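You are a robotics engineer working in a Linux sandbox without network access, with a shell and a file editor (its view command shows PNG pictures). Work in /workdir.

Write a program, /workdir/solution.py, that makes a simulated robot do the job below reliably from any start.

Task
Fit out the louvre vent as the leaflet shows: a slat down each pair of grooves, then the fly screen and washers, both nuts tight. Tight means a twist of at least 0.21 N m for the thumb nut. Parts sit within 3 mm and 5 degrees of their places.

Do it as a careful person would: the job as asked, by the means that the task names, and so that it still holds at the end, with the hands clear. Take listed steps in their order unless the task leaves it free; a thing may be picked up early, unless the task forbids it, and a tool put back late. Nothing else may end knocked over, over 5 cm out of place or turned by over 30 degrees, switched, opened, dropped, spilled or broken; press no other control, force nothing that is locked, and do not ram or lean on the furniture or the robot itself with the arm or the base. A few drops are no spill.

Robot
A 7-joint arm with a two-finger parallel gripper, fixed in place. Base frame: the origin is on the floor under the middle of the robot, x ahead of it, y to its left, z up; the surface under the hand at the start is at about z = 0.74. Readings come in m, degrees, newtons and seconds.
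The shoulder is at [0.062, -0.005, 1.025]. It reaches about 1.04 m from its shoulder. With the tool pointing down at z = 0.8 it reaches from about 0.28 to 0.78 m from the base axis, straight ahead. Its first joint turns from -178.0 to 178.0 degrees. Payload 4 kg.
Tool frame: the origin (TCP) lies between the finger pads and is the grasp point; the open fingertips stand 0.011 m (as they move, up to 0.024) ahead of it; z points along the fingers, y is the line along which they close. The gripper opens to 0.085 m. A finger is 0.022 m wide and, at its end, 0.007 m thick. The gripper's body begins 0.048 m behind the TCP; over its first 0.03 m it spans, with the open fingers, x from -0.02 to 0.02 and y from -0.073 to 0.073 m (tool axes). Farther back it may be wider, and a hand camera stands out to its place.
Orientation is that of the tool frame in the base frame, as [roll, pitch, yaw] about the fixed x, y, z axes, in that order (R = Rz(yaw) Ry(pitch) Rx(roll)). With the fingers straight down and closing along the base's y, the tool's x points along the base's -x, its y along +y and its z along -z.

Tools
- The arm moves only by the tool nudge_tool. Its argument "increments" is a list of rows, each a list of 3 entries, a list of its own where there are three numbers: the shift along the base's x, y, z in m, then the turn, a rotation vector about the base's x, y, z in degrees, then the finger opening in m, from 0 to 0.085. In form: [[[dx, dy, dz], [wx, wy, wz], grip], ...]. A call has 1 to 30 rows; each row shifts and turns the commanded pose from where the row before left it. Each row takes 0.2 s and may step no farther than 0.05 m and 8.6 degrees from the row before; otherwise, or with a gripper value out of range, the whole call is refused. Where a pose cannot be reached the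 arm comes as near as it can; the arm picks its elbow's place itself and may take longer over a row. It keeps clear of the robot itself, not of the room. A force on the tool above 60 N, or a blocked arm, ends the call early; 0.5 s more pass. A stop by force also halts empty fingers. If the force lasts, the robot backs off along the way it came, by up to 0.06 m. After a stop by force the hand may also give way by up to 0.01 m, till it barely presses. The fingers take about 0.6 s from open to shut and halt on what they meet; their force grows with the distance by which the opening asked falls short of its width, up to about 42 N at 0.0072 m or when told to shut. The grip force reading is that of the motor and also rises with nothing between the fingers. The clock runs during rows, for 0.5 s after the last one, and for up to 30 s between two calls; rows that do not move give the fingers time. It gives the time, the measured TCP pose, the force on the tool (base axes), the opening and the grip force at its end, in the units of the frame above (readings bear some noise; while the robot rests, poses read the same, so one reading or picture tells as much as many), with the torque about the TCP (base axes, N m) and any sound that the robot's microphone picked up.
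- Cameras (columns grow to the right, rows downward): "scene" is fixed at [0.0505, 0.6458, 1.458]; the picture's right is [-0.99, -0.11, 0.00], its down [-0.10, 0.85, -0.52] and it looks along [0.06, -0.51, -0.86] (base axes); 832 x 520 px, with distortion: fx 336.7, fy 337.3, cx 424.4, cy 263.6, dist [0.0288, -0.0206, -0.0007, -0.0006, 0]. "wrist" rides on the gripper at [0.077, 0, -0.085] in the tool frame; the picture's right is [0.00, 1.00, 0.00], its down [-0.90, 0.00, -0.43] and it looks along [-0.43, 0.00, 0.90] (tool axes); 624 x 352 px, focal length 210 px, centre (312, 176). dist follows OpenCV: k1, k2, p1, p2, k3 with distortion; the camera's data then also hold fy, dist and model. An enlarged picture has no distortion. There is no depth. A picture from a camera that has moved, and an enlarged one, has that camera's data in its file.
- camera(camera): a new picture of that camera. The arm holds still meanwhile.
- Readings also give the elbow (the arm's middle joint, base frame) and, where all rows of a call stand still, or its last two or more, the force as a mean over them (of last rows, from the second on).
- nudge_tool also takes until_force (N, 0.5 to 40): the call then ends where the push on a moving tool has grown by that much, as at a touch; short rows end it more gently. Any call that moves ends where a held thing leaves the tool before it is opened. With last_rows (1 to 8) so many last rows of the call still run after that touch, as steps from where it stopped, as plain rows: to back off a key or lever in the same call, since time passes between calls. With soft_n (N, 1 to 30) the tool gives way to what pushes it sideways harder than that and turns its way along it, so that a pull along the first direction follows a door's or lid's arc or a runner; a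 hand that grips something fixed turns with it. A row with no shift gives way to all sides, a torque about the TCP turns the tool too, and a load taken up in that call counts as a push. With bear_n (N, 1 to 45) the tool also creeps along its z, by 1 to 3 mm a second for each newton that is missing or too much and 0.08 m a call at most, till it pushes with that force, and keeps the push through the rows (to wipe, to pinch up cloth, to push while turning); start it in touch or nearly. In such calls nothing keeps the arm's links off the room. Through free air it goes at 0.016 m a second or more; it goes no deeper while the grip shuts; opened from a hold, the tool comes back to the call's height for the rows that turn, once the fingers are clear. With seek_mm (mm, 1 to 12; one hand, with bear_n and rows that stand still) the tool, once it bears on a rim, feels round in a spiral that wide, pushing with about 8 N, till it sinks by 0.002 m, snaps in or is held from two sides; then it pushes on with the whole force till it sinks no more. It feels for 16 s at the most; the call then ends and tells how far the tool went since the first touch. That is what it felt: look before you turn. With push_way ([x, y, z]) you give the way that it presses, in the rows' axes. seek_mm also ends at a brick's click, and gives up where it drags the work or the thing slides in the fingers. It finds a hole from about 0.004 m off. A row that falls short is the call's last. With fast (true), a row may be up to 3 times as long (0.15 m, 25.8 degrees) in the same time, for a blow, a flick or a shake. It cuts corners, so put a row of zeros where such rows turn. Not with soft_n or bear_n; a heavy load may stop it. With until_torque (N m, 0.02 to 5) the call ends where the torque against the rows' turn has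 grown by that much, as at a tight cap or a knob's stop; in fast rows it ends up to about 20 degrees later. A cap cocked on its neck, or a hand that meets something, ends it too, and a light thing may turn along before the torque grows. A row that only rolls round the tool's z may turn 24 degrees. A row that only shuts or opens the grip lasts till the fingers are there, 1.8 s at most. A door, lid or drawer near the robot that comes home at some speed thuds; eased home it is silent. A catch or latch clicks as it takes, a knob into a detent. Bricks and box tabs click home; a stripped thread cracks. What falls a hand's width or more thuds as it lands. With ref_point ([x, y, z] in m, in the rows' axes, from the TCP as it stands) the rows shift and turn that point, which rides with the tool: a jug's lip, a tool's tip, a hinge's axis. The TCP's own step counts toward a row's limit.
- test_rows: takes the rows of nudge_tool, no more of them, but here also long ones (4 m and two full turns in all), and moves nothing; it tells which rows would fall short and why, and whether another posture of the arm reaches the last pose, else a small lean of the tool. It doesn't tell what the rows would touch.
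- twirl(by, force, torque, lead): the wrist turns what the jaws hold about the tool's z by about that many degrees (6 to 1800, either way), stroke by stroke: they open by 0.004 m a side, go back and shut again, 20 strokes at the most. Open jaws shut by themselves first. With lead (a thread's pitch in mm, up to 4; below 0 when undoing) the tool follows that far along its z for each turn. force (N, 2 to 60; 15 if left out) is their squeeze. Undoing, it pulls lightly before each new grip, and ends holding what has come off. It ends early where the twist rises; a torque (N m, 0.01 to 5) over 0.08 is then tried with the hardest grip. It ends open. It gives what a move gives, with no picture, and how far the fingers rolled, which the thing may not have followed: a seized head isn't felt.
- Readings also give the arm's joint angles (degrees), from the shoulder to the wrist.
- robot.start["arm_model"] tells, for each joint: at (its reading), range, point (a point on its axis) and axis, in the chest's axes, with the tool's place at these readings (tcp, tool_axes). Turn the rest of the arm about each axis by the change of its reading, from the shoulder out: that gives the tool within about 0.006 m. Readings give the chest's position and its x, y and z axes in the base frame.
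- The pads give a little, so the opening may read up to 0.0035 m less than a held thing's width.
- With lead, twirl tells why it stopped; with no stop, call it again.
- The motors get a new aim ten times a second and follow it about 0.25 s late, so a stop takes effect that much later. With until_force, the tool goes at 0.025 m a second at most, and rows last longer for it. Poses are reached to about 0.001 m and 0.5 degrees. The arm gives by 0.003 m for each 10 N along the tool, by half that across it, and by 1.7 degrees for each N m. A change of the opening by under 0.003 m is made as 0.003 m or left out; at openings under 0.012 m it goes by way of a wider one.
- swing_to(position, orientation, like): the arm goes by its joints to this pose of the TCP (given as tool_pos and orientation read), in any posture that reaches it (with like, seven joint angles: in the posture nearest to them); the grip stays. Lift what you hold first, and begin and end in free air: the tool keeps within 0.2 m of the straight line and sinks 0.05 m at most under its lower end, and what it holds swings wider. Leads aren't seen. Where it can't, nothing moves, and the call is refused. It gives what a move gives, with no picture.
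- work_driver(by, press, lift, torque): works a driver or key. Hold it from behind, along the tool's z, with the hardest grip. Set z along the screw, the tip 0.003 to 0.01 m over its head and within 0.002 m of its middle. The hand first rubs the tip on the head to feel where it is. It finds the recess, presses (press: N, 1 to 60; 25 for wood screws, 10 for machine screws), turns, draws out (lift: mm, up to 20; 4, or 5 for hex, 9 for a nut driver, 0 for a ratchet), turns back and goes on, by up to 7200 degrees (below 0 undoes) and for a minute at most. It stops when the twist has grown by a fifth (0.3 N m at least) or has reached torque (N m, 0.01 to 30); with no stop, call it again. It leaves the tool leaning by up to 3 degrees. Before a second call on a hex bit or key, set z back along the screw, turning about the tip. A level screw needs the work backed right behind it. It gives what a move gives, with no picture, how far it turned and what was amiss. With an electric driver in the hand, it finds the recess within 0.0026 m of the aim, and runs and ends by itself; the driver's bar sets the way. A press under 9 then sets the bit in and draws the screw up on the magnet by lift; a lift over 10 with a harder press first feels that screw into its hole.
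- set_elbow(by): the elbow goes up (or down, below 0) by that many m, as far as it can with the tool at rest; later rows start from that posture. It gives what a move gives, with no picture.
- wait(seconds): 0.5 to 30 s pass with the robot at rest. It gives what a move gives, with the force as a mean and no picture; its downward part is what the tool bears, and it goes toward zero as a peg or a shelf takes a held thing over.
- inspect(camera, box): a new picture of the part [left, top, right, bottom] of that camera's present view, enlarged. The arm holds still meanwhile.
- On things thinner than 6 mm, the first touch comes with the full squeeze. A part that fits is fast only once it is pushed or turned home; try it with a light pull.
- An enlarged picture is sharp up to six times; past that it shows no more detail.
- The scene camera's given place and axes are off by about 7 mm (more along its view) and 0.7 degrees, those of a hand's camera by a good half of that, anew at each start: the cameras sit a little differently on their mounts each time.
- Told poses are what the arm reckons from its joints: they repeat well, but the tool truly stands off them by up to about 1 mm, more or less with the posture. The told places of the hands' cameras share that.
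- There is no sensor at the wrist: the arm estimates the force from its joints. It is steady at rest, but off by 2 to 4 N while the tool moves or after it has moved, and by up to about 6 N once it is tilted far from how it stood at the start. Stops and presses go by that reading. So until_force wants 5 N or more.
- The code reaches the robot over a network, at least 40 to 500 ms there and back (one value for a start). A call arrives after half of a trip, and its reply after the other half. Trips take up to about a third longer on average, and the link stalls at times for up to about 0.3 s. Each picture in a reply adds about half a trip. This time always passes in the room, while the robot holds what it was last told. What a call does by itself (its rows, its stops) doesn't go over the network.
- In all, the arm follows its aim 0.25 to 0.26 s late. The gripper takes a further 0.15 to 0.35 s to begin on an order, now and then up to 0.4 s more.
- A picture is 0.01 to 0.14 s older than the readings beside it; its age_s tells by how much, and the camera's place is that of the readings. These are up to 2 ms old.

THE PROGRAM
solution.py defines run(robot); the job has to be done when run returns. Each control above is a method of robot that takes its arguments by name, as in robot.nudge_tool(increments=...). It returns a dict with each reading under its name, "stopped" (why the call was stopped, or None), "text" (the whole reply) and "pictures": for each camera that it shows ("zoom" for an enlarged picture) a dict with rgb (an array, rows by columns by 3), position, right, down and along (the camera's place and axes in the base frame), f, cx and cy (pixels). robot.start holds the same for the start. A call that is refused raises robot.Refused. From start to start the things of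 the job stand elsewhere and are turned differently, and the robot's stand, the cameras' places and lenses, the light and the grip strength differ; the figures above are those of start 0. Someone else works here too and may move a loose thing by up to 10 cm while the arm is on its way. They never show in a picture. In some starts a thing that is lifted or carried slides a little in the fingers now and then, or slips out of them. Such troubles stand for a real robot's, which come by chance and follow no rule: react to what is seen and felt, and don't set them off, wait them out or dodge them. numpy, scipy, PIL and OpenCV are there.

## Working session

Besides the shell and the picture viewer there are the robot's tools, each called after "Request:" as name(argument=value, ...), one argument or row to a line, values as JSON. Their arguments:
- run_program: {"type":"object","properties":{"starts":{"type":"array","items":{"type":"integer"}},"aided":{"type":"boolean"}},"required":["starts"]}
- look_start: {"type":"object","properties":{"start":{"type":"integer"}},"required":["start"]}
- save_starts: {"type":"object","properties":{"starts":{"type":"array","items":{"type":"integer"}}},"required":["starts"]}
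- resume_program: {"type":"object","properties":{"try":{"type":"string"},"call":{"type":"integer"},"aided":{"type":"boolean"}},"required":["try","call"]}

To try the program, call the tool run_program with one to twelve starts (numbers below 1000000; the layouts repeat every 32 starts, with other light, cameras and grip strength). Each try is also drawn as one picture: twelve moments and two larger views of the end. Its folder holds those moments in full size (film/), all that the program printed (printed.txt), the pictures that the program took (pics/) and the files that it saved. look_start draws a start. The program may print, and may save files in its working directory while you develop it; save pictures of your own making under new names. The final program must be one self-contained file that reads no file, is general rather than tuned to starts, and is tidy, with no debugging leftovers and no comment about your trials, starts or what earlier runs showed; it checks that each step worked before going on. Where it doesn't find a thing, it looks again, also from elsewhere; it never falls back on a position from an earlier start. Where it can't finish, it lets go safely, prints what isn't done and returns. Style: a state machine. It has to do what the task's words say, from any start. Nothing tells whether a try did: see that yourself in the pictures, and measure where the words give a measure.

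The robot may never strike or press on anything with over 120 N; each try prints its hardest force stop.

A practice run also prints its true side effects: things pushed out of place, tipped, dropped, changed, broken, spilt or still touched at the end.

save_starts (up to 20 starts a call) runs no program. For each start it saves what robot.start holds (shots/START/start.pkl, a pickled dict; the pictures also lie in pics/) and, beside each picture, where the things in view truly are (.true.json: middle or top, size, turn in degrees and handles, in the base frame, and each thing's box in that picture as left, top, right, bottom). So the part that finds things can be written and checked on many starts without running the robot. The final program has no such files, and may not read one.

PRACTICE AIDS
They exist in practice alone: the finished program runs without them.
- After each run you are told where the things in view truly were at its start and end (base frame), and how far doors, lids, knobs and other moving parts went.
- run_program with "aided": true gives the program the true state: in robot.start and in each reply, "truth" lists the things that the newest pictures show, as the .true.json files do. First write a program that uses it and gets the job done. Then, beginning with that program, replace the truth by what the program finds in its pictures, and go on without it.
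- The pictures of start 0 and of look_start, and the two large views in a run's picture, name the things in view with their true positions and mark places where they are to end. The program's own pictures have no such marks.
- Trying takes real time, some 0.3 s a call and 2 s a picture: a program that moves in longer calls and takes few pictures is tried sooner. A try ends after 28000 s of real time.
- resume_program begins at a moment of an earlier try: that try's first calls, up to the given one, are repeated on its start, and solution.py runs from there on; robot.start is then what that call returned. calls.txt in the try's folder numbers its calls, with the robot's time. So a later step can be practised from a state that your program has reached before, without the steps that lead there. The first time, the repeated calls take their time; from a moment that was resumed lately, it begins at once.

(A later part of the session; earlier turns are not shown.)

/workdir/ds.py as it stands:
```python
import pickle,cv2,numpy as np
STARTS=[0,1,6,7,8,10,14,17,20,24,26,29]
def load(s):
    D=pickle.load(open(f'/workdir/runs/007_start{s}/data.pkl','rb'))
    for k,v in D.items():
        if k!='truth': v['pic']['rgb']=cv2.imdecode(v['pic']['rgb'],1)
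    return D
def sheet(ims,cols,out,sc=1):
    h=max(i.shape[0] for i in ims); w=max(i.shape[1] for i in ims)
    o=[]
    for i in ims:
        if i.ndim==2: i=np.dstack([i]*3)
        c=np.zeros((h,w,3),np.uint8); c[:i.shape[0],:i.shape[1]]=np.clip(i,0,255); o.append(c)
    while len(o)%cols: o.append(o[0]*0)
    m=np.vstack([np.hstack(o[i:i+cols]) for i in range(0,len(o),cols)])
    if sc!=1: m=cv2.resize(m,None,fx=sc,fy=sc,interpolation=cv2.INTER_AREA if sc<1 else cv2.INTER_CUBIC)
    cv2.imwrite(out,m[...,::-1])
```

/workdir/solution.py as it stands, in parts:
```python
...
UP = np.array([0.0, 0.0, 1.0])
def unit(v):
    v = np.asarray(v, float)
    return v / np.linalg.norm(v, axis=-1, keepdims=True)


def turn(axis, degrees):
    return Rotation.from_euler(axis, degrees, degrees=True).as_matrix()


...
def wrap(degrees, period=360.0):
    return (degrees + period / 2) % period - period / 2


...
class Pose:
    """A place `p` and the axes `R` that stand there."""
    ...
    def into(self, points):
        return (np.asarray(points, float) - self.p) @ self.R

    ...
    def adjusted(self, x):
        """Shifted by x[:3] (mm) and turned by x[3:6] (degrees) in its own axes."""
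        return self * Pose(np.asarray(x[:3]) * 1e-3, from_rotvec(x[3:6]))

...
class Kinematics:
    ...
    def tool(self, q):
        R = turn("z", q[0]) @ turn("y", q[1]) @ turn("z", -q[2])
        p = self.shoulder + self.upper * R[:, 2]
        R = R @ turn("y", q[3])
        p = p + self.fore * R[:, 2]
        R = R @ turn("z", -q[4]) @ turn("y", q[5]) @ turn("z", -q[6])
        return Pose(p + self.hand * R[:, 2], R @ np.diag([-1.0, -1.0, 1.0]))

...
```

View /workdir/v1.png

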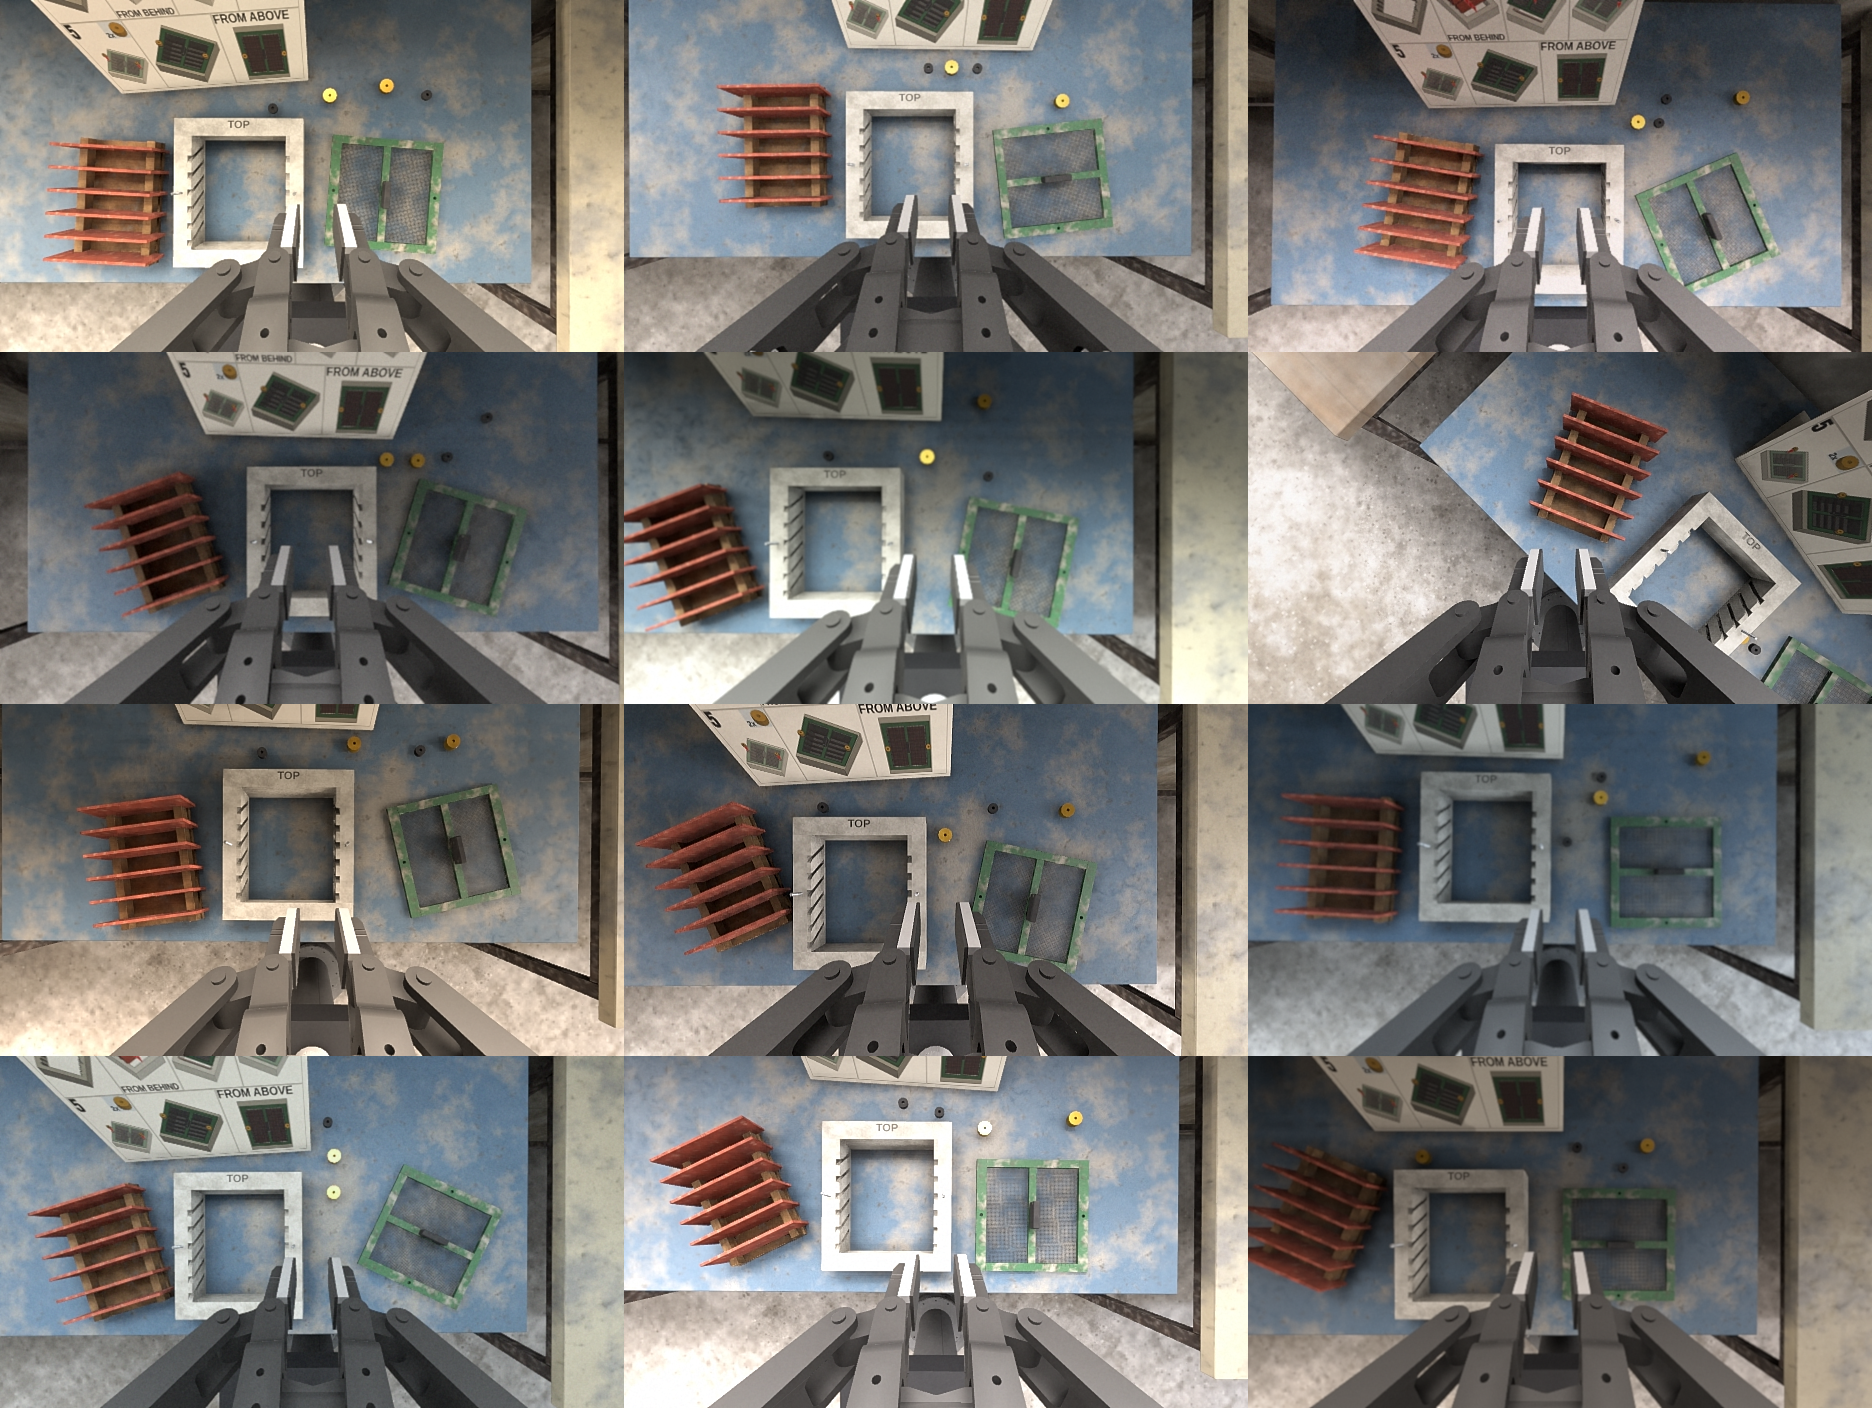

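```bash
cd /workdir; cat lib0.py; ls runs/007_start1/film runs/005_start0/film runs/005_start0; head -c 1500 runs/007_start1/calls.txt; python -c "
import cv2;print(cv2.imread('runs/005_start0/film.png').shape)"
```

```text
import numpy as np, cv2, pickle
from scipy.spatial.transform import Rotation as Rot
def Rof(r): return Rot.from_euler('xyz', r['orientation'], degrees=True).as_matrix()
def Rz(d): return Rot.from_euler('z', d, degrees=True).as_matrix()
def Ry(d): return Rot.from_euler('y', d, degrees=True).as_matrix()
def Rx(d): return Rot.from_euler('x', d, degrees=True).as_matrix()
DOWN=np.diag([-1.,1,-1])
class Arm:
    def __init__(s, robot):
        s.r=robot; s.last=robot.start; s.grip=0.085; s.n=0
    @property
    def p(s): return np.array(s.last['tool_pos'])
    @property
    def R(s): return Rof(s.last)
    def go(s,p,R=None,grip=None,step=0.04,ang=8,**kw):
        if grip is not None: s.grip=grip
        R=s.R if R is None else R
        d=np.array(p)-s.p; w=Rot.from_matrix(R@s.R.T).as_rotvec(degrees=True)
        n=int(max(1,np.ceil(np.linalg.norm(d)/step),np.ceil(np.linalg.norm(w)/ang)))
        k=0
        while k<n:
            m=min(30,n-k)
            s.last=s.r.nudge_tool(increments=[[list(map(float,d/n)),list(map(float,w/n)),s.grip]]*m,**kw)
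            k+=m
            if s.last['stopped']: print('STOP',s.last['stopped']); break
        return s.last
    def save(s,r,name):
        pickle.dump(r,open(f'{name}.pkl','wb'))
        for c,p in r.get('pictures',{}).items():
            cv2.imwrite(f'{name}_{c}.png',p['rgb'][:,:,::-1])
runs/005_start0:
calls.txt
film
film.png
i0.pkl
i0_wrist.png
i0_z0.pkl
i0_z0_zoom.png
i1.pkl
i1_wrist.png
i1_z0.pkl
i1_z0_zoom.png
i2.pkl
i2_wrist.png
i2_z0.pkl
i2_z0_zoom.png
i3.pkl
i3_wrist.png
pics
printed.txt
r0.pkl
r0_wrist.png
r1.pkl
r1_wrist.png
r2.pkl
r2_wrist.png
r3.pkl
r3_wrist.png
r3_z0.pkl
r3_z0_zoom.png
r3_z1.pkl
r3_z1_zoom.png
solution.py

runs/005_start0/film:
00_0s.png
01_5s.png
02_16s.png
03_23s.png
04_29s.png
05_36s.png
06_50s.png
07_56s.png
08_63s.png
09_69s.png
10_80s.png
11_80s.png

runs/007_start1/film:
00_0s.png
01_9s.png
02_27s.png
03_35s.png
04_43s.png
05_50s.png
06_66s.png
07_71s.png
08_76s.png
09_82s.png
10_94s.png
11_94s.png
1 1.4 s nudge_tool
2 8.5 s swing_to
3 8.7 s camera
4 10.8 s swing_to
5 10.9 s camera
6 13.4 s swing_to
7 13.5 s camera
8 20.2 s swing_to
9 20.4 s camera
10 23.2 s swing_to
11 23.3 s camera
12 27.3 s swing_to
13 27.4 s camera
14 34.9 s swing_to
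15 35.0 s camera
16 36.6 s swing_to
17 36.7 s camera
18 43.3 s swing_to
19 43.5 s camera
20 50.4 s swing_to
21 50.5 s camera
22 53.7 s swing_to
23 53.8 s camera
24 56.5 s swing_to
25 56.6 s camera
26 58.8 s swing_to
27 59.0 s camera
28 65.8 s swing_to
29 65.9 s camera
30 68.4 s swing_to
31 68.5 s camera
32 70.7 s swing_to
33 70.8 s camera
34 73.2 s swing_to
35 73.3 s camera
36 76.0 s swing_to
37 80.0 s swing_to
38 80.1 s camera
39 80.3 s inspect
40 82.3 s swing_to
41 83.7 s swing_to
42 83.9 s camera
43 84.1 s inspect
44 86.3 s swing_to
45 88.8 s swing_to
46 88.9 s camera
47 89.1 s inspect
48 91.8 s swing_to
49 93.7 s swing_to
50 93.8 s camera
51 94.1 s inspect
(1000, 1280, 3)
```

View /workdir/runs/005_start0/film.png

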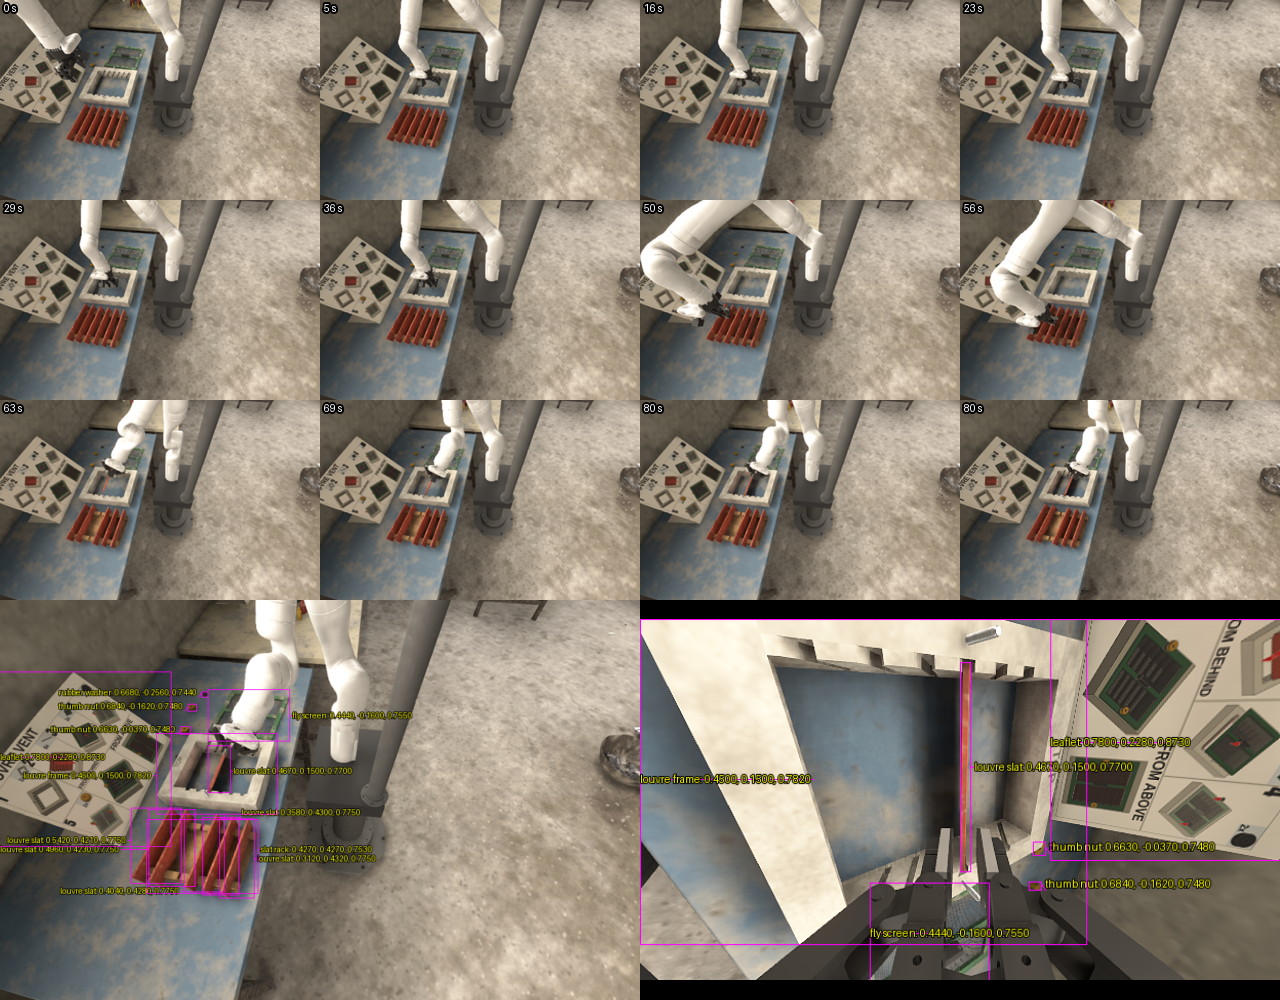

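```bash
cd /workdir; python -c "
import cv2,numpy as np
a=cv2.imread('runs/005_start0/film/06_50s.png');print(a.shape)
h,w=a.shape[:2]
ims=[]
for f,(x,y) in [('06_50s',(.2,.5)),('07_56s',(.22,.55)),('00_0s',(.2,.28)),('08_63s',(.4,.32))]:
    a=cv2.imread(f'runs/005_start0/film/{f}.png'); X,Y=int(x*w),int(y*h); r=int(w*.11)
    ims.append(cv2.resize(a[max(Y-r,0):Y+r,max(X-r,0):X+r],(450,450),interpolation=cv2.INTER_CUBIC))
cv2.imwrite('v1.png',np.hstack(ims))
"
```

```text
(400, 640, 3)
```

View /workdir/v1.png

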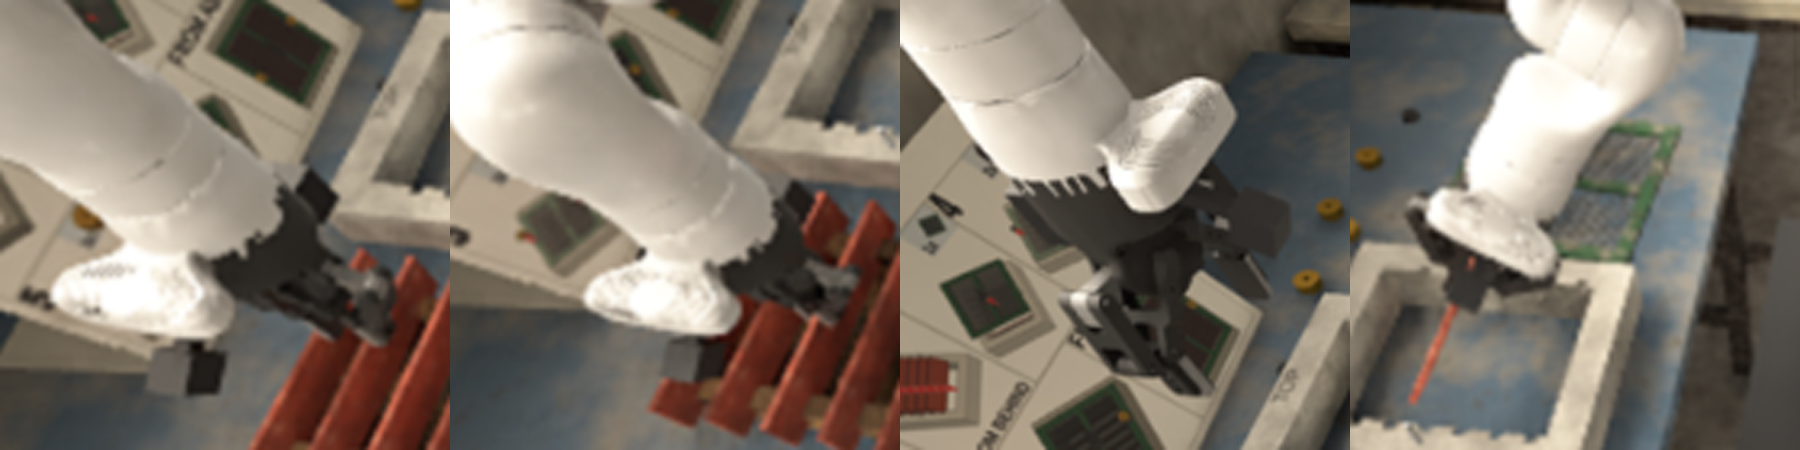

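```bash
mkdir -p /workdir/src && cd /workdir && cat > src/00_head.py <<'E'
"""Fit out the louvre vent: six slats, the fly screen, two washers and two thumb nuts.

A state machine does the job. Things are found and measured with the wrist camera, by
fitting their known outlines to the pictures. The vent's own axes are u (toward its TOP
mark), v (to the left of that) and up, from the middle of its top face.
"""

import itertools

import cv2
import numpy as np
from scipy.spatial.transform import Rotation

# ---------------------------------------------------------------- the kit (m, degrees)

TABLE_Z = 0.74

VENT_OUTER = (0.150, 0.130)
VENT_INNER = (0.115, 0.095)
VENT_HEIGHT = 0.055
GROOVE_U = -0.1025 + 0.034 * np.arange(6)      # where each groove crosses the top face
GROOVE_TILT = 35.0
GROOVE_END = 0.103
STUD_V = (0.114, -0.114)
STUD_HEIGHT = 0.030

SLAT_HALF = 0.102
SLAT_THICK = 0.006
SLAT_WIDE = 0.054
SLAT_RACKED = 0.062                            # its upper edge over the table, in the rack

SCREEN_HALF = 0.125
SCREEN_THICK = 0.008
HANDLE_HALF = (0.030, 0.007)
HANDLE_HEIGHT = 0.022

LEAFLET_HALF = 0.21
LEAFLET_LENGTH = 0.30
LEAFLET_LEAN = 28.0
E
cat > src/15_hand.py <<'E'
# ---------------------------------------------------------------- the hand's shape

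CAMERA_PLACE = np.array([0.077, 0.0, -0.085])
CAMERA_LEAN = 25.4                             # with this lean the camera looks straight down


def fingertip(gap):
    """How far the fingertips stand ahead of the TCP."""
    return float(np.interp(gap, [0.025, 0.04, 0.06, 0.085], [0.024, 0.0223, 0.0185, 0.011]))


def finger_boxes(gap):
    """The fingers and their links as boxes (lower and upper corner, tool axes)."""
    tip, inner = fingertip(gap), gap / 2
    left = [[[-0.011, inner, tip - 0.020], [0.011, inner + 0.008, tip]],
            [[-0.011, inner, tip - 0.038], [0.011, inner + 0.013, tip - 0.020]],
            [[-0.014, inner, tip - 0.046], [0.014, inner + 0.024, tip - 0.038]],
            [[-0.020, inner, tip - 0.058], [0.020, inner + 0.033, tip - 0.046]],
            [[-0.020, 0.0, tip - 0.072], [0.020, min(inner + 0.046, 0.075), tip - 0.058]],
            [[-0.020, 0.0, -0.078], [0.020, 0.064 + 0.12 * gap, -0.048]]]
    return np.vstack([left, np.sort(np.array(left) * [1, -1, 1], 1)])


def hand_boxes(gap):
    """All of the hand up to the wrist: fingers, body, camera and forward arm link."""
    return np.vstack([finger_boxes(gap),
                      [[[-0.038, -0.055, -0.110], [0.038, 0.055, -0.072]],
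                       [[-0.055, -0.045, -0.150], [0.045, 0.045, -0.110]],
                       [[0.060, -0.018, -0.118], [0.100, 0.018, -0.078]],
                       [[0.000, -0.047, -0.200], [0.085, 0.047, -0.135]],
                       [[-0.047, -0.047, -0.360], [0.047, 0.047, -0.150]]]])


def corners(box):
    return np.array(list(itertools.product(*np.transpose(box))))
E
cat > src/20_see.py <<'E'
# ---------------------------------------------------------------- seeing

BRIGHT = (0.6, 0.3, 0.1)
DARK = (-0.2, -0.3, -0.5)
RED = (1.0, -0.7, 0.0)
GREEN = (-0.6, 1.0, -0.5)
YELLOW = (0.9, 0.4, -0.7)


class View:
    """A picture of the wrist camera, with what it takes to measure in it."""

    def __init__(self, picture, mount, tool, gap):
        axes = np.transpose([picture["right"], picture["down"], picture["along"]])
        self.told = Pose(picture["position"], Rotation.from_matrix(axes).as_matrix())
        self.camera = self.told.adjusted(mount)
        self.tool = tool
        self.f = picture["f"]
        self.centre = np.array([picture["cx"], picture["cy"]]) - 0.5
        self.rgb = cv2.GaussianBlur(np.asarray(picture["rgb"], np.float32), (0, 0), 0.7)
        self.size = np.array(self.rgb.shape[1::-1])
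        self.free = np.zeros(self.rgb.shape[:2], np.float32)
        self.free[3:-3, 3:-3] = 1
        for box in finger_boxes(gap):
            self.cover(tool.out(corners(box + [[-0.002] * 3, [0.002] * 3])))
        self.level = 20 + float(np.median(self.rgb[self.free > 0])) if self.free.any() else 100.0

    def cover(self, points):
        """Marks what lies behind a convex thing as not seen."""
        outline = np.clip(self.project(points), -20000, 20000).astype(np.int32)
        cv2.fillConvexPoly(self.free, cv2.convexHull(outline), 0)

    def project(self, points, camera=None):
        seen = (camera or self.camera).into(points)
        return self.f * seen[..., :2] / np.maximum(seen[..., 2:], 0.005) + self.centre

    def depth(self, points):
        return self.camera.into(points)[..., 2]

    def colours(self, points):
        """The colour at each point, and whether the point is in sight."""
        pixels = self.project(points)
        return sample(self.rgb, pixels), (sample(self.free, pixels) > 0.99) & (self.depth(points) > 0.02)


def sample(image, pixels):
    """An image's values at any array of (column, row) places."""
    flat = np.clip(pixels, -9, 9000).astype(np.float32).reshape(-1, pixels.shape[-2], 2)
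    values = cv2.remap(image, flat, None, cv2.INTER_LINEAR)
    return values.reshape(pixels.shape[:-1] + image.shape[2:])


class Outline:
    """Points on a thing's edges. Each has the way along its edge (the thing lies to the left),
    the colour by which the thing stands out there, and the face that falls away under it."""

    def __init__(self, points, ways, colour, drop=(0, 0, 0)):
        self.points = np.array(points, float)
        self.ways, self.colour, self.drop = (np.broadcast_to(np.array(a, float), self.points.shape)
                                             for a in (ways, colour, drop))

    def __add__(self, other):
        return Outline(*(np.vstack([getattr(self, a), getattr(other, a)])
                         for a in ("points", "ways", "colour", "drop")))

    @staticmethod
    def line(a, b, colour, drop=0.0, step=0.004, margin=0.003):
        a, b = (np.r_[p, 0.0][:3] for p in (a, b))
        length = np.linalg.norm(b - a)
        spots = np.linspace(margin, length - margin, max(2, round(length / step)))
        return Outline(a + np.outer(spots, unit(b - a)), unit(b - a), colour, (0, 0, -drop))

    @staticmethod
    def rectangle(half, colour, drop=0.0, centre=(0, 0), hole=False):
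        ring = np.array([[-1, -1], [1, -1], [1, 1], [-1, 1]]) * half + centre
        ring = ring[::-1] if hole else ring
        sides = [Outline.line(ring[i - 1], ring[i], colour, drop) for i in range(4)]
        return sum(sides[1:], sides[0])

    @staticmethod
    def circle(radius, colour, drop=0.0, centre=(0, 0, 0), hole=False, count=48):
        angles = np.linspace(0, 2 * np.pi, count, endpoint=False)
        out = np.c_[np.cos(angles), np.sin(angles), 0 * angles]
        return Outline(radius * out + centre, np.cross(UP, out) * (-1 if hole else 1), colour, (0, 0, -drop))


def search(views, outline, height, centre, reach, yaws, cell=0.004, count=1):
    """The best places for an outline that lies level at a height: (score up to 1, pose), best first."""
    rim = int(np.abs(outline.points[:, :2]).max() * 1.5 / cell) + 2
    steps = cell * np.arange(-int(reach / cell) - rim, int(reach / cell) + rim + 1)
    x, y = np.meshgrid(centre[0] + steps, centre[1] + steps)
    plane = np.dstack([x, y, np.full_like(x, height)])
    slopes, seen = np.zeros((2,) + x.shape, np.float32), np.zeros(x.shape, np.float32)
    for view in views:
        rgb, visible = view.colours(plane)
        shade = cv2.GaussianBlur(rgb @ np.float32(outline.colour[0]) / view.level, (0, 0), 0.8)
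        slope = np.array(np.gradient(shade)[::-1])
        visible = cv2.erode(visible.astype(np.float32), np.ones((5, 5)))
        slopes += visible * slope / (np.hypot(*slope) + 0.03)
        seen += visible
    slopes /= np.maximum(seen, 1)
    best, best_yaw = np.full(x.shape, -1.0), np.zeros(x.shape)
    for yaw in yaws:
        spots = np.round(outline.points @ turn("z", yaw).T / cell).astype(int) + rim
        inward = np.cross(UP, outline.ways) @ turn("z", yaw).T
        score = 0
        for axis in (0, 1):
            kernel = np.zeros((2 * rim + 1,) * 2, np.float32)
            np.add.at(kernel, (spots[:, 1], spots[:, 0]), inward[:, axis] / len(spots))
            score = score + cv2.filter2D(slopes[axis], -1, kernel, borderType=cv2.BORDER_CONSTANT)
        best_yaw[score > best] = yaw
        best = np.maximum(best, score)
    best[np.hypot(x - centre[0], y - centre[1]) > reach] = -1
    peaks = np.flatnonzero((best == cv2.dilate(best, np.ones((7, 7)))) & (best > 0))
    peaks = peaks[np.argsort(-best.flat[peaks])][:count]
    return [(best.flat[i], Pose.flat(x.flat[i], y.flat[i], height, best_yaw.flat[i])) for i in peaks]


def find_edges(view, camera, outline, pose, reach):
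    """Looks across each point of an outline for its edge, up to `reach` mm or a few pixels away.
    Gives the points in sight, those with an edge, the edges' pixels and the ways across them."""
    points = pose.out(outline.points)
    pixels = view.project(points, camera)
    along = unit(view.project(points + 1e-4 * outline.ways @ pose.R.T, camera) - pixels + 1e-12)
    inward = np.c_[along[:, 1], -along[:, 0]]
    depth = camera.into(points)[:, 2]
    radius = np.clip(reach * 1e-3 * view.f / np.maximum(depth, 0.05), 2.5, 60)
    offsets = np.arange(-np.ceil(radius.max()) - 1, np.ceil(radius.max()) + 1.1, 0.5)
    lines = pixels[:, None] + offsets[:, None] * inward[:, None]
    shade = np.einsum("nkc,nc->nk", sample(view.rgb, lines), outline.colour) / view.level
    clear = sample(view.free, lines) > 0.99
    offsets = offsets[1:-1]
    rise = (shade[:, 2:] - shade[:, :-2]) * clear[:, 2:] * clear[:, :-2]
    peak = np.argmax(rise * np.exp(-(offsets / radius[:, None]) ** 2) * (abs(offsets) <= radius[:, None]), 1)
    strength = rise[np.arange(len(rise)), peak]
    weight = np.clip(rise - 0.5 * strength[:, None], 0, None) * (abs(offsets - offsets[peak, None]) <= 2)
    offset = (weight @ offsets) / (weight.sum(1) + 1e-9)
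    flank = -np.sum((view.project(points + outline.drop @ pose.R.T, camera) - pixels) * inward, 1)
    in_sight = (depth > 0.02) & clear[:, abs(np.r_[9, offsets, 9]) <= 3].all(1) & ~((flank > 0.4) & (flank < 4))
    return in_sight, in_sight & (strength > 0.02), pixels + offset[:, None] * inward, inward


class Fit:
    """An outline laid onto pictures. `loose` tells how far the pose may be off (mm, degrees, in
    its own axes). With `mount`, the camera's seat on the hand is fitted too, starting from that.
    `support` is the share of the points in sight that found their edge, `count` their number."""

    MOUNT_LOOSE = np.array([4.0, 4.0, 4.0, 0.5, 0.5, 0.5])

    def __init__(self, views, outline, pose, loose, reach, mount=None):
        loose = np.r_[loose, self.MOUNT_LOOSE * (mount is not None)]
        free = np.flatnonzero(loose)
        x = np.r_[np.zeros(6), np.zeros(6) if mount is None else mount]

        def cameras(x):
            return [view.camera if mount is None else view.told.adjusted(x[6:]) for view in views]

        def misses(x):
            points = pose.adjusted(x).out(outline.points)
            return np.concatenate([np.sum((view.project(points, camera) - edge) * inward, 1)[found]
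                                   for view, camera, (_, found, edge, inward) in zip(views, cameras(x), edges)])

        scale = max(view.f / max(view.depth(pose.p), 0.1) for view in views) * 1e-3
        for span in reach * np.array([1, 0.7, 0.45, 0.25, 0.12, 0.06]):
            edges = [find_edges(view, camera, outline, pose.adjusted(x), span)
                     for view, camera in zip(views, cameras(x))]
            for _ in range(4):
                miss = misses(x)
                slope = np.array([misses(x + 0.01 * np.eye(12)[i]) - miss for i in free]).T * 100 * loose[free]
                weight = 1 / (1 + (miss / max(0.4, span * scale / 4)) ** 2)
                known = slope.T @ (slope * weight[:, None]) + np.eye(len(free))
                x[free] -= loose[free] * np.linalg.solve(known, slope.T @ (weight * miss) + x[free] / loose[free])
        self.pose, self.mount = pose.adjusted(x), x[6:]
        self.count = int(np.sum(abs(misses(x)) < max(1.0, 0.25 * scale)))
        self.support = self.count / max(1, sum(in_sight.sum() for in_sight, *_ in edges))
        self.doubt = np.zeros(12)
        self.doubt[free] = loose[free] * np.sqrt(np.diag(np.linalg.inv(known)))
E
cat > src/25_things.py <<'E'
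# ---------------------------------------------------------------- the things' outlines

def vent_outline():
    u, v = VENT_INNER
    outline = Outline.rectangle(VENT_OUTER, BRIGHT, VENT_HEIGHT)
    outline += Outline.line((u, v), (u, -v), BRIGHT, VENT_HEIGHT)
    outline += Outline.line((-u, -v), (-u, v), BRIGHT, VENT_HEIGHT)
    return outline


def screen_outline():
    outline = Outline.rectangle((SCREEN_HALF,) * 2, GREEN)
    for side in (1, -1):
        outline += Outline.rectangle((0.107, 0.0475), GREEN, centre=(0, side * 0.0555), hole=True)
    return outline


def slat_outline():
    """The slat's upper edge face; x runs along the slat and z up its width."""
    x, y = SLAT_HALF, SLAT_THICK / 2
    outline = Outline.line((-x, -y), (x, -y), RED) + Outline.line((x, y), (-x, y), RED)
    for side in (1, -1):
        outline += Outline.line((side * x, -side * y), (side * x, side * y), RED, step=0.0006, margin=0.0015)
    return outline


def leaflet_outline():
    """The leaflet's lower edge, along y, and the foot of its sides."""
    rise = 0.10 * np.array([np.sin(np.radians(LEAFLET_LEAN)), 0, np.cos(np.radians(LEAFLET_LEAN))])
    left, right = np.array([0, LEAFLET_HALF, 0]), np.array([0, -LEAFLET_HALF, 0])
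    return (Outline.line(left, right, BRIGHT) + Outline.line(right, right + rise, BRIGHT)
            + Outline.line(left + rise, left, BRIGHT))


VENT, SCREEN, SLAT, LEAFLET = vent_outline(), screen_outline(), slat_outline(), leaflet_outline()
LEVEL = (10, 10, 0, 0, 0, 4)                   # a thing that lies level may be off in plan only
E
cat > build.py <<'E'
import glob,sys,re
def source(dev=False,upto='99'):
    t='\n\n'.join(open(f).read() for f in sorted(glob.glob('/workdir/src/*.py')) if f.split('/')[-1][:2]<=upto)
    if not dev: t=''.join(l for l in t.splitlines(True) if not l.rstrip().endswith('#dev'))
    return t
if __name__=='__main__':
    dev=len(sys.argv)>1
    t=source(dev)
    if dev: t+='\n\n'+open('/workdir/shim.py').read()+''.join('\n'+a for a in sys.argv[2:])+'\n'
    compile(t,'solution.py','exec'); open('/workdir/solution.py','w').write(t); print(len(t.splitlines()),'lines')
E
cat > t0.py <<'E'
from ds import *
import build,time
exec(compile(build.source(True),'sol','exec'))
def note(*a,**k): pass
def mk(d,mount=np.zeros(6)):
    r=d['read']; return View(d['pic'],mount,Pose(r['tool_pos'],turn('xyz',r['orientation'])),r['finger_gap'])
def tr(D,n): return [t for t in D['truth'] if t['name']==n]
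def draw(v,items,sc=1):
    im=np.clip(v.rgb*(0.6+0.4*v.free[...,None])*(130/v.level),0,255).astype(np.uint8); im=cv2.resize(im,None,fx=sc,fy=sc,interpolation=cv2.INTER_CUBIC)
    for o,p in items:
        for q in (v.project(p.out(o.points if hasattr(o,'points') else o))+.5)*sc:
            if abs(q).max()<5000: cv2.circle(im,(int(q[0]),int(q[1])),1,(255,0,255),-1)
    return im
E
cat > t1.py <<'E'
from t0 import *
ims=[]; M={}
for s in STARTS:
    D=load(s); t=time.time()
    vs=[mk(D[k]) for k in D if k.startswith('survey')]
    c=search(vs,VENT,.795,(0.45,0),0.55,np.arange(-90,90,2),count=3)
    T=tr(D,'louvre frame')[0]
    f=Fit(vs,VENT,c[0][1],LEVEL,10)
    cv=[mk(D[k]) for k in D if k.startswith('cal')]
    g=Fit(cv+vs,VENT,f.pose,(10,10,10,0,0,4),12,np.zeros(6)); g=Fit(cv,VENT,g.pose,(10,10,10,0,0,4),3,g.mount); M[s]=(g.mount,g.pose.p,g.pose.R)
    print(s,[round(float(a),2) for a,_ in c],'sup',round(f.support,2),'cal',len(cv),np.round((g.pose.p-[*T['centre'][:2],.795])*1e3,1),round(wrap(g.pose.yaw-T['yaw']-90),2),'m',g.mount.round(2),round(g.support,2),'t',round(time.time()-t,1))
    e=[]
    for k in D:
        if k.startswith('cal'):
            h=Fit([mk(D[k],g.mount)],VENT,g.pose,LEVEL,4); e.append('%.1f,%.1f'%tuple((h.pose.p-g.pose.p)[:2]*1e3))
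    print('    ',*e)
    ims.append(draw(mk(D['survey0'],g.mount),[(VENT,g.pose)]))
pickle.dump(M,open('mounts.pkl','wb'))
sheet(ims[:6],3,'v1.png')
E
python t1.py
```

```text
0 [0.53, 0.36, 0.36] sup 0.86 cal 7 [-1.1  0.3  0.6] 0.17 m [-3.47 -1.7   0.78  0.22  0.18 -0.15] 0.99 t 1.7
     0.1,0.0 -0.0,0.3 -0.1,0.1 -0.0,-0.1 0.2,0.1 -0.0,-0.1 0.0,0.0
1 [0.51, 0.35, 0.33] sup 0.44 cal 8 [-0.1  0.4  0.5] 0.31 m [ 1.49  2.19 -6.47 -0.05  0.19 -0.23] 0.99 t 1.7
     0.2,-0.2 -0.1,-0.0 0.0,0.0 -0.1,-0.1 0.5,0.3 -0.0,-0.1 0.1,0.0 -0.0,0.1
6 [0.44, 0.35, 0.31] sup 0.55 cal 6 [-0.5  1.1  0.5] 0.07 m [-0.62 -4.19 -1.04  0.34  0.02 -0.39] 0.99 t 1.6
     -0.0,0.1 0.0,0.3 0.1,-0.1 0.6,-0.1 -0.0,0.1 -0.0,0.1
7 [0.42, 0.34, 0.31] sup 0.67 cal 8 [-0.4  1.3  0.2] 0.05 m [ 2.04  3.96  0.84  0.12 -0.25  0.1 ] 0.83 t 1.6
     0.1,-0.0 -0.0,-0.0 -0.0,-0.1 -3.9,-0.0 0.4,0.1 -0.2,0.1 0.0,-0.0 0.1,0.0
8 [0.54, 0.32, 0.31] sup 0.56 cal 7 [-1.5  1.3  0.1] 0.31 m [ 0.99 -1.    2.96  0.09  0.12 -0.31] 0.97 t 1.7
     -0.0,0.2 0.2,1.0 -0.1,0.1 -0.1,-0.5 0.1,-0.5 0.0,-0.2 -0.1,0.3
10 [0.55, 0.38, 0.32] sup 0.82 cal 8 [ 1.1 -1.2  0.4] 0.19 m [ 0.35  1.73  1.32 -0.02 -0.24 -0.02] 0.93 t 1.7
     -0.5,-0.3 0.1,-0.1 -0.1,0.1 0.2,0.6 -0.3,0.1 -0.1,0.4 0.1,-0.1 -1.1,-1.7
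14 [0.49, 0.34, 0.34] sup 0.5 cal 8 [0.8 0.3 0.5] -0.18 m [-3.83 -2.08  5.68 -0.06  0.07  0.04] 0.85 t 1.6
     -0.1,-0.4 -0.0,0.0 0.2,0.0 -2.0,0.2 0.2,0.3 -0.2,-0.1 0.2,0.5 0.0,-0.1
17 [0.41, 0.32, 0.31] sup 0.65 cal 7 [-1.   0.5  0.3] -0.2 m [-1.72  1.5   9.32 -0.07  0.15  0.25] 0.93 t 1.6
     -0.1,-0.1 0.1,-0.0 0.0,0.1 0.2,-0.1 -0.2,-0.2 -0.0,0.1 -0.0,0.2
20 [0.57, 0.34, 0.33] sup 0.49 cal 8 [ 1.1 -0.3 -0.4] -0.01 m [ 0.37 -2.2   0.18  0.51 -0.01 -0.36] 0.83 t 1.9
     -0.1,-0.2 0.3,0.4 -0.2,0.0 -1.7,-0.1 0.3,0.1 -0.2,0.4 0.1,-0.7 0.1,-0.2
24 [0.56, 0.34, 0.34] sup 0.83 cal 7 [-0.3  0.9  0.6] -0.01 m [-0.42 -2.44 -5.58 -0.44  0.05  0.18] 0.99 t 1.8
     0.2,-0.1 -0.1,-0.0 -0.1,-0.1 -0.1,0.1 1.0,0.1 -0.0,0.0 0.1,0.1
26 [0.7, 0.44, 0.37] sup 0.92 cal 8 [0.1 0.6 0.4] 0.48 m [-0.07  1.08  2.09 -0.14 -0.11 -0.57] 0.99 t 1.8
     0.2,-0.2 -0.1,-0.0 -0.3,0.2 0.0,-0.3 0.4,0.0 0.1,0.4 -0.0,-0.0 -0.0,-0.1
29 [0.41, 0.3, 0.28] sup 0.65 cal 7 [ 0.1 -0.1 -0.7] 0.36 m [ 3.61  1.98  4.59 -0.13 -0.04 -0.29] 0.89 t 1.6
     -0.2,-0.2 0.1,0.0 -0.1,0.1 -0.2,0.3 -0.0,-0.1 0.1,0.0 -0.1,0.0
```

```bash
cd /workdir; cat > t2.py <<'E'
from t0 import *
M=pickle.load(open('mounts.pkl','rb'))
def dres(v,o,p,reach=3,sc=1):
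    im=draw(v,[],sc); ins,f,e,n=find_edges(v,v.camera,o,p,reach); px=v.project(p.out(o.points)); r=((e-px)*n).sum(1)
    for i in np.flatnonzero(ins):
        a=(px[i]+.5)*sc
        if f[i]: b=a+n[i]*r[i]*10; cv2.line(im,tuple(a.astype(int)),tuple(b.astype(int)),(255,0,255),1)
        else: cv2.circle(im,tuple(a.astype(int)),1,(0,255,255),-1)
    return im
if __name__=='__main__':
  ims=[]
  for s,k in [(7,'cal3'),(14,'cal3'),(20,'cal3'),(10,'cal7'),(8,'cal1'),(24,'cal4'),(7,'survey0'),(17,'survey0'),(26,'cal0')]:
    D=load(s); ims.append(dres(mk(D[k],M[s][0]),VENT,Pose(*M[s][1:])))
  sheet(ims,3,'v1.png')
E
python t2.py
```

```text
(no output)
```

View /workdir/v1.png

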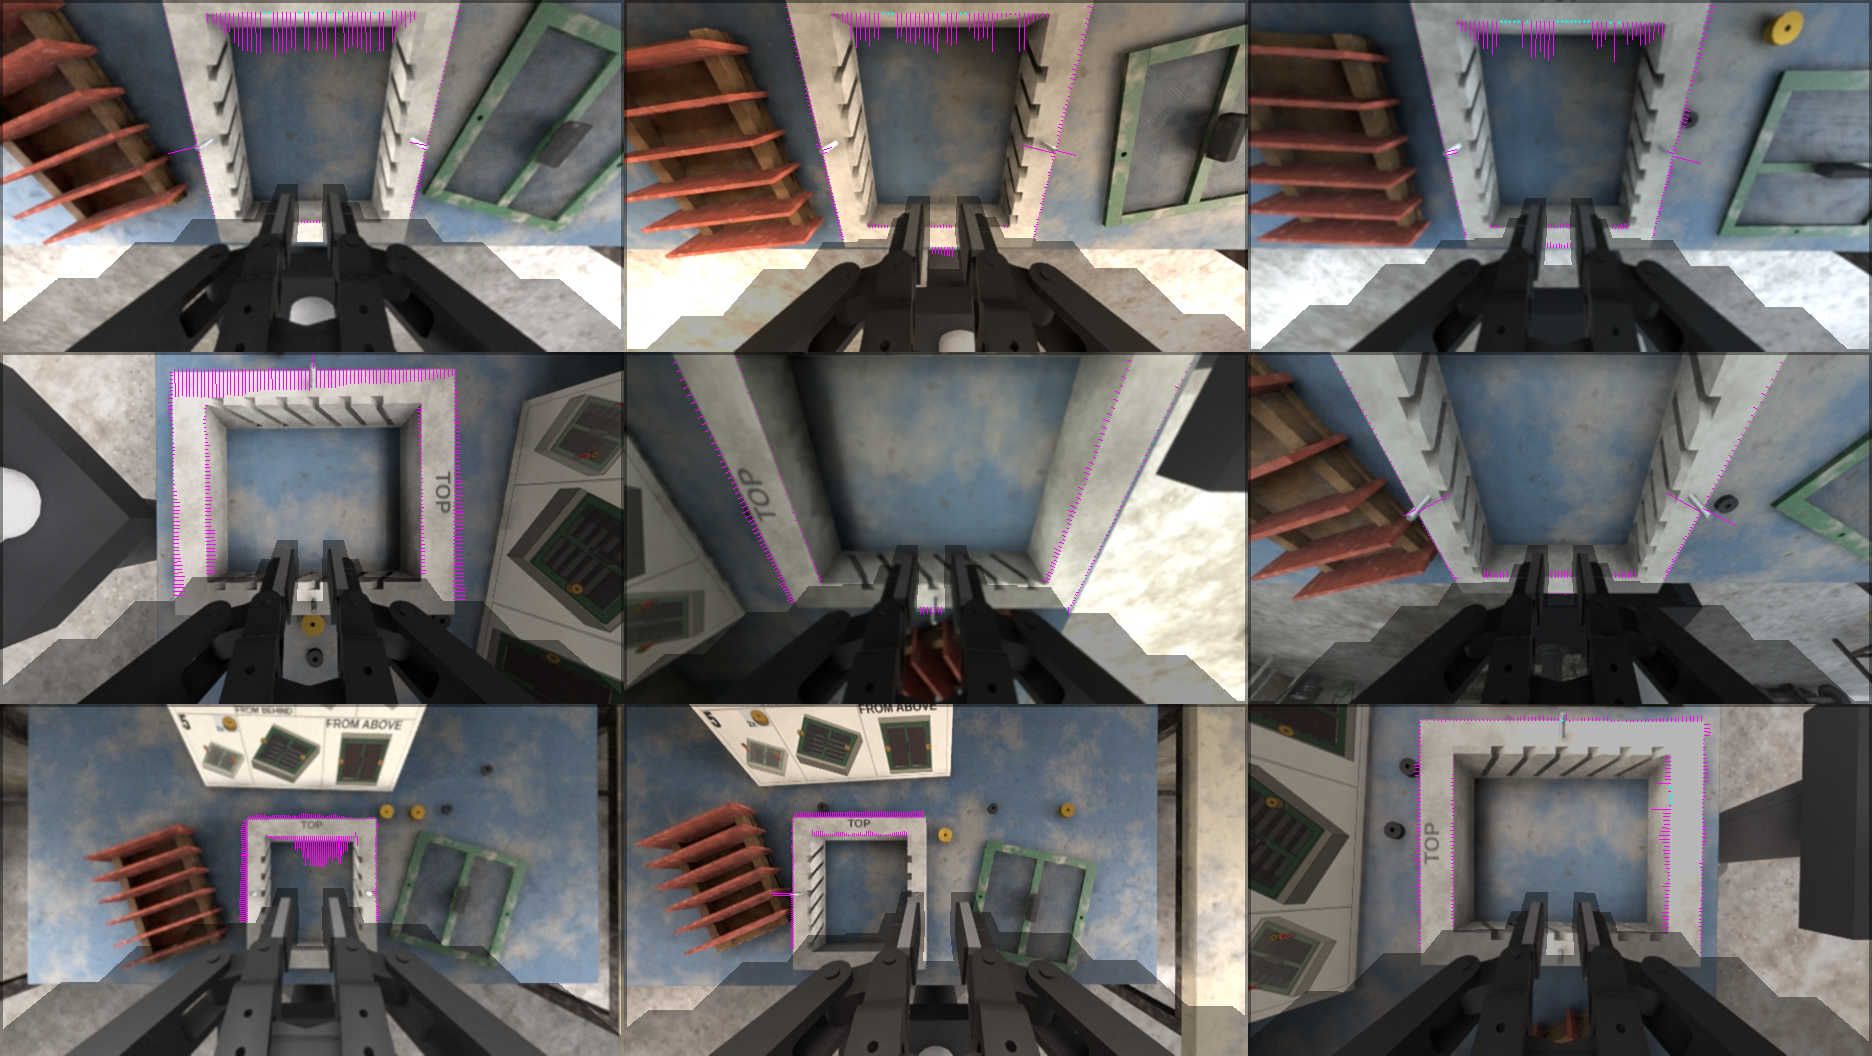

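```bash
cd /workdir; cat > t3.py <<'E'
from t0 import *
M=pickle.load(open('mounts.pkl','rb'))
U,V=np.meshgrid(np.arange(-.125,.125,.00015),np.arange(.135,.08,-.00015))
rows=[]
for ks,side in [(['cal7'],1),(['cal0'],-1),(['cal3','cal4'],1),(['cal3','cal4'],-1)]:
    acc=0;n=0
    for s in [0,1,6,24,26,17,29,20]:
        D=load(s);P=Pose(*M[s][1:])
        for k in ks:
            if k not in D: continue
            v=mk(D[k],M[s][0]); v.rgb=D[k]['pic']['rgb'].astype(np.float32)
            c,ok=v.colours(P.out(np.dstack([U,V*side,0*U]))); c=c/np.median(c[ok])*170
            acc=acc+c*ok[...,None];n=n+ok[...,None]
    im=np.clip(acc/np.maximum(n,1),0,255).astype(np.uint8).copy()
    for g in GROOVE_U:
        for du in(-.007,.007):
            for vv in(.095,.103): cv2.circle(im,(int((g+du+.125)/.00015),int((.135-vv)/.00015)),2,(255,0,255),-1)
    cv2.circle(im,(int((.125)/.00015),int((.135-.114)/.00015)),20,(255,0,255),1)
    rows.append(im)
sheet(rows,1,'v1.png')
E
python t3.py
```

```text
(no output)
```

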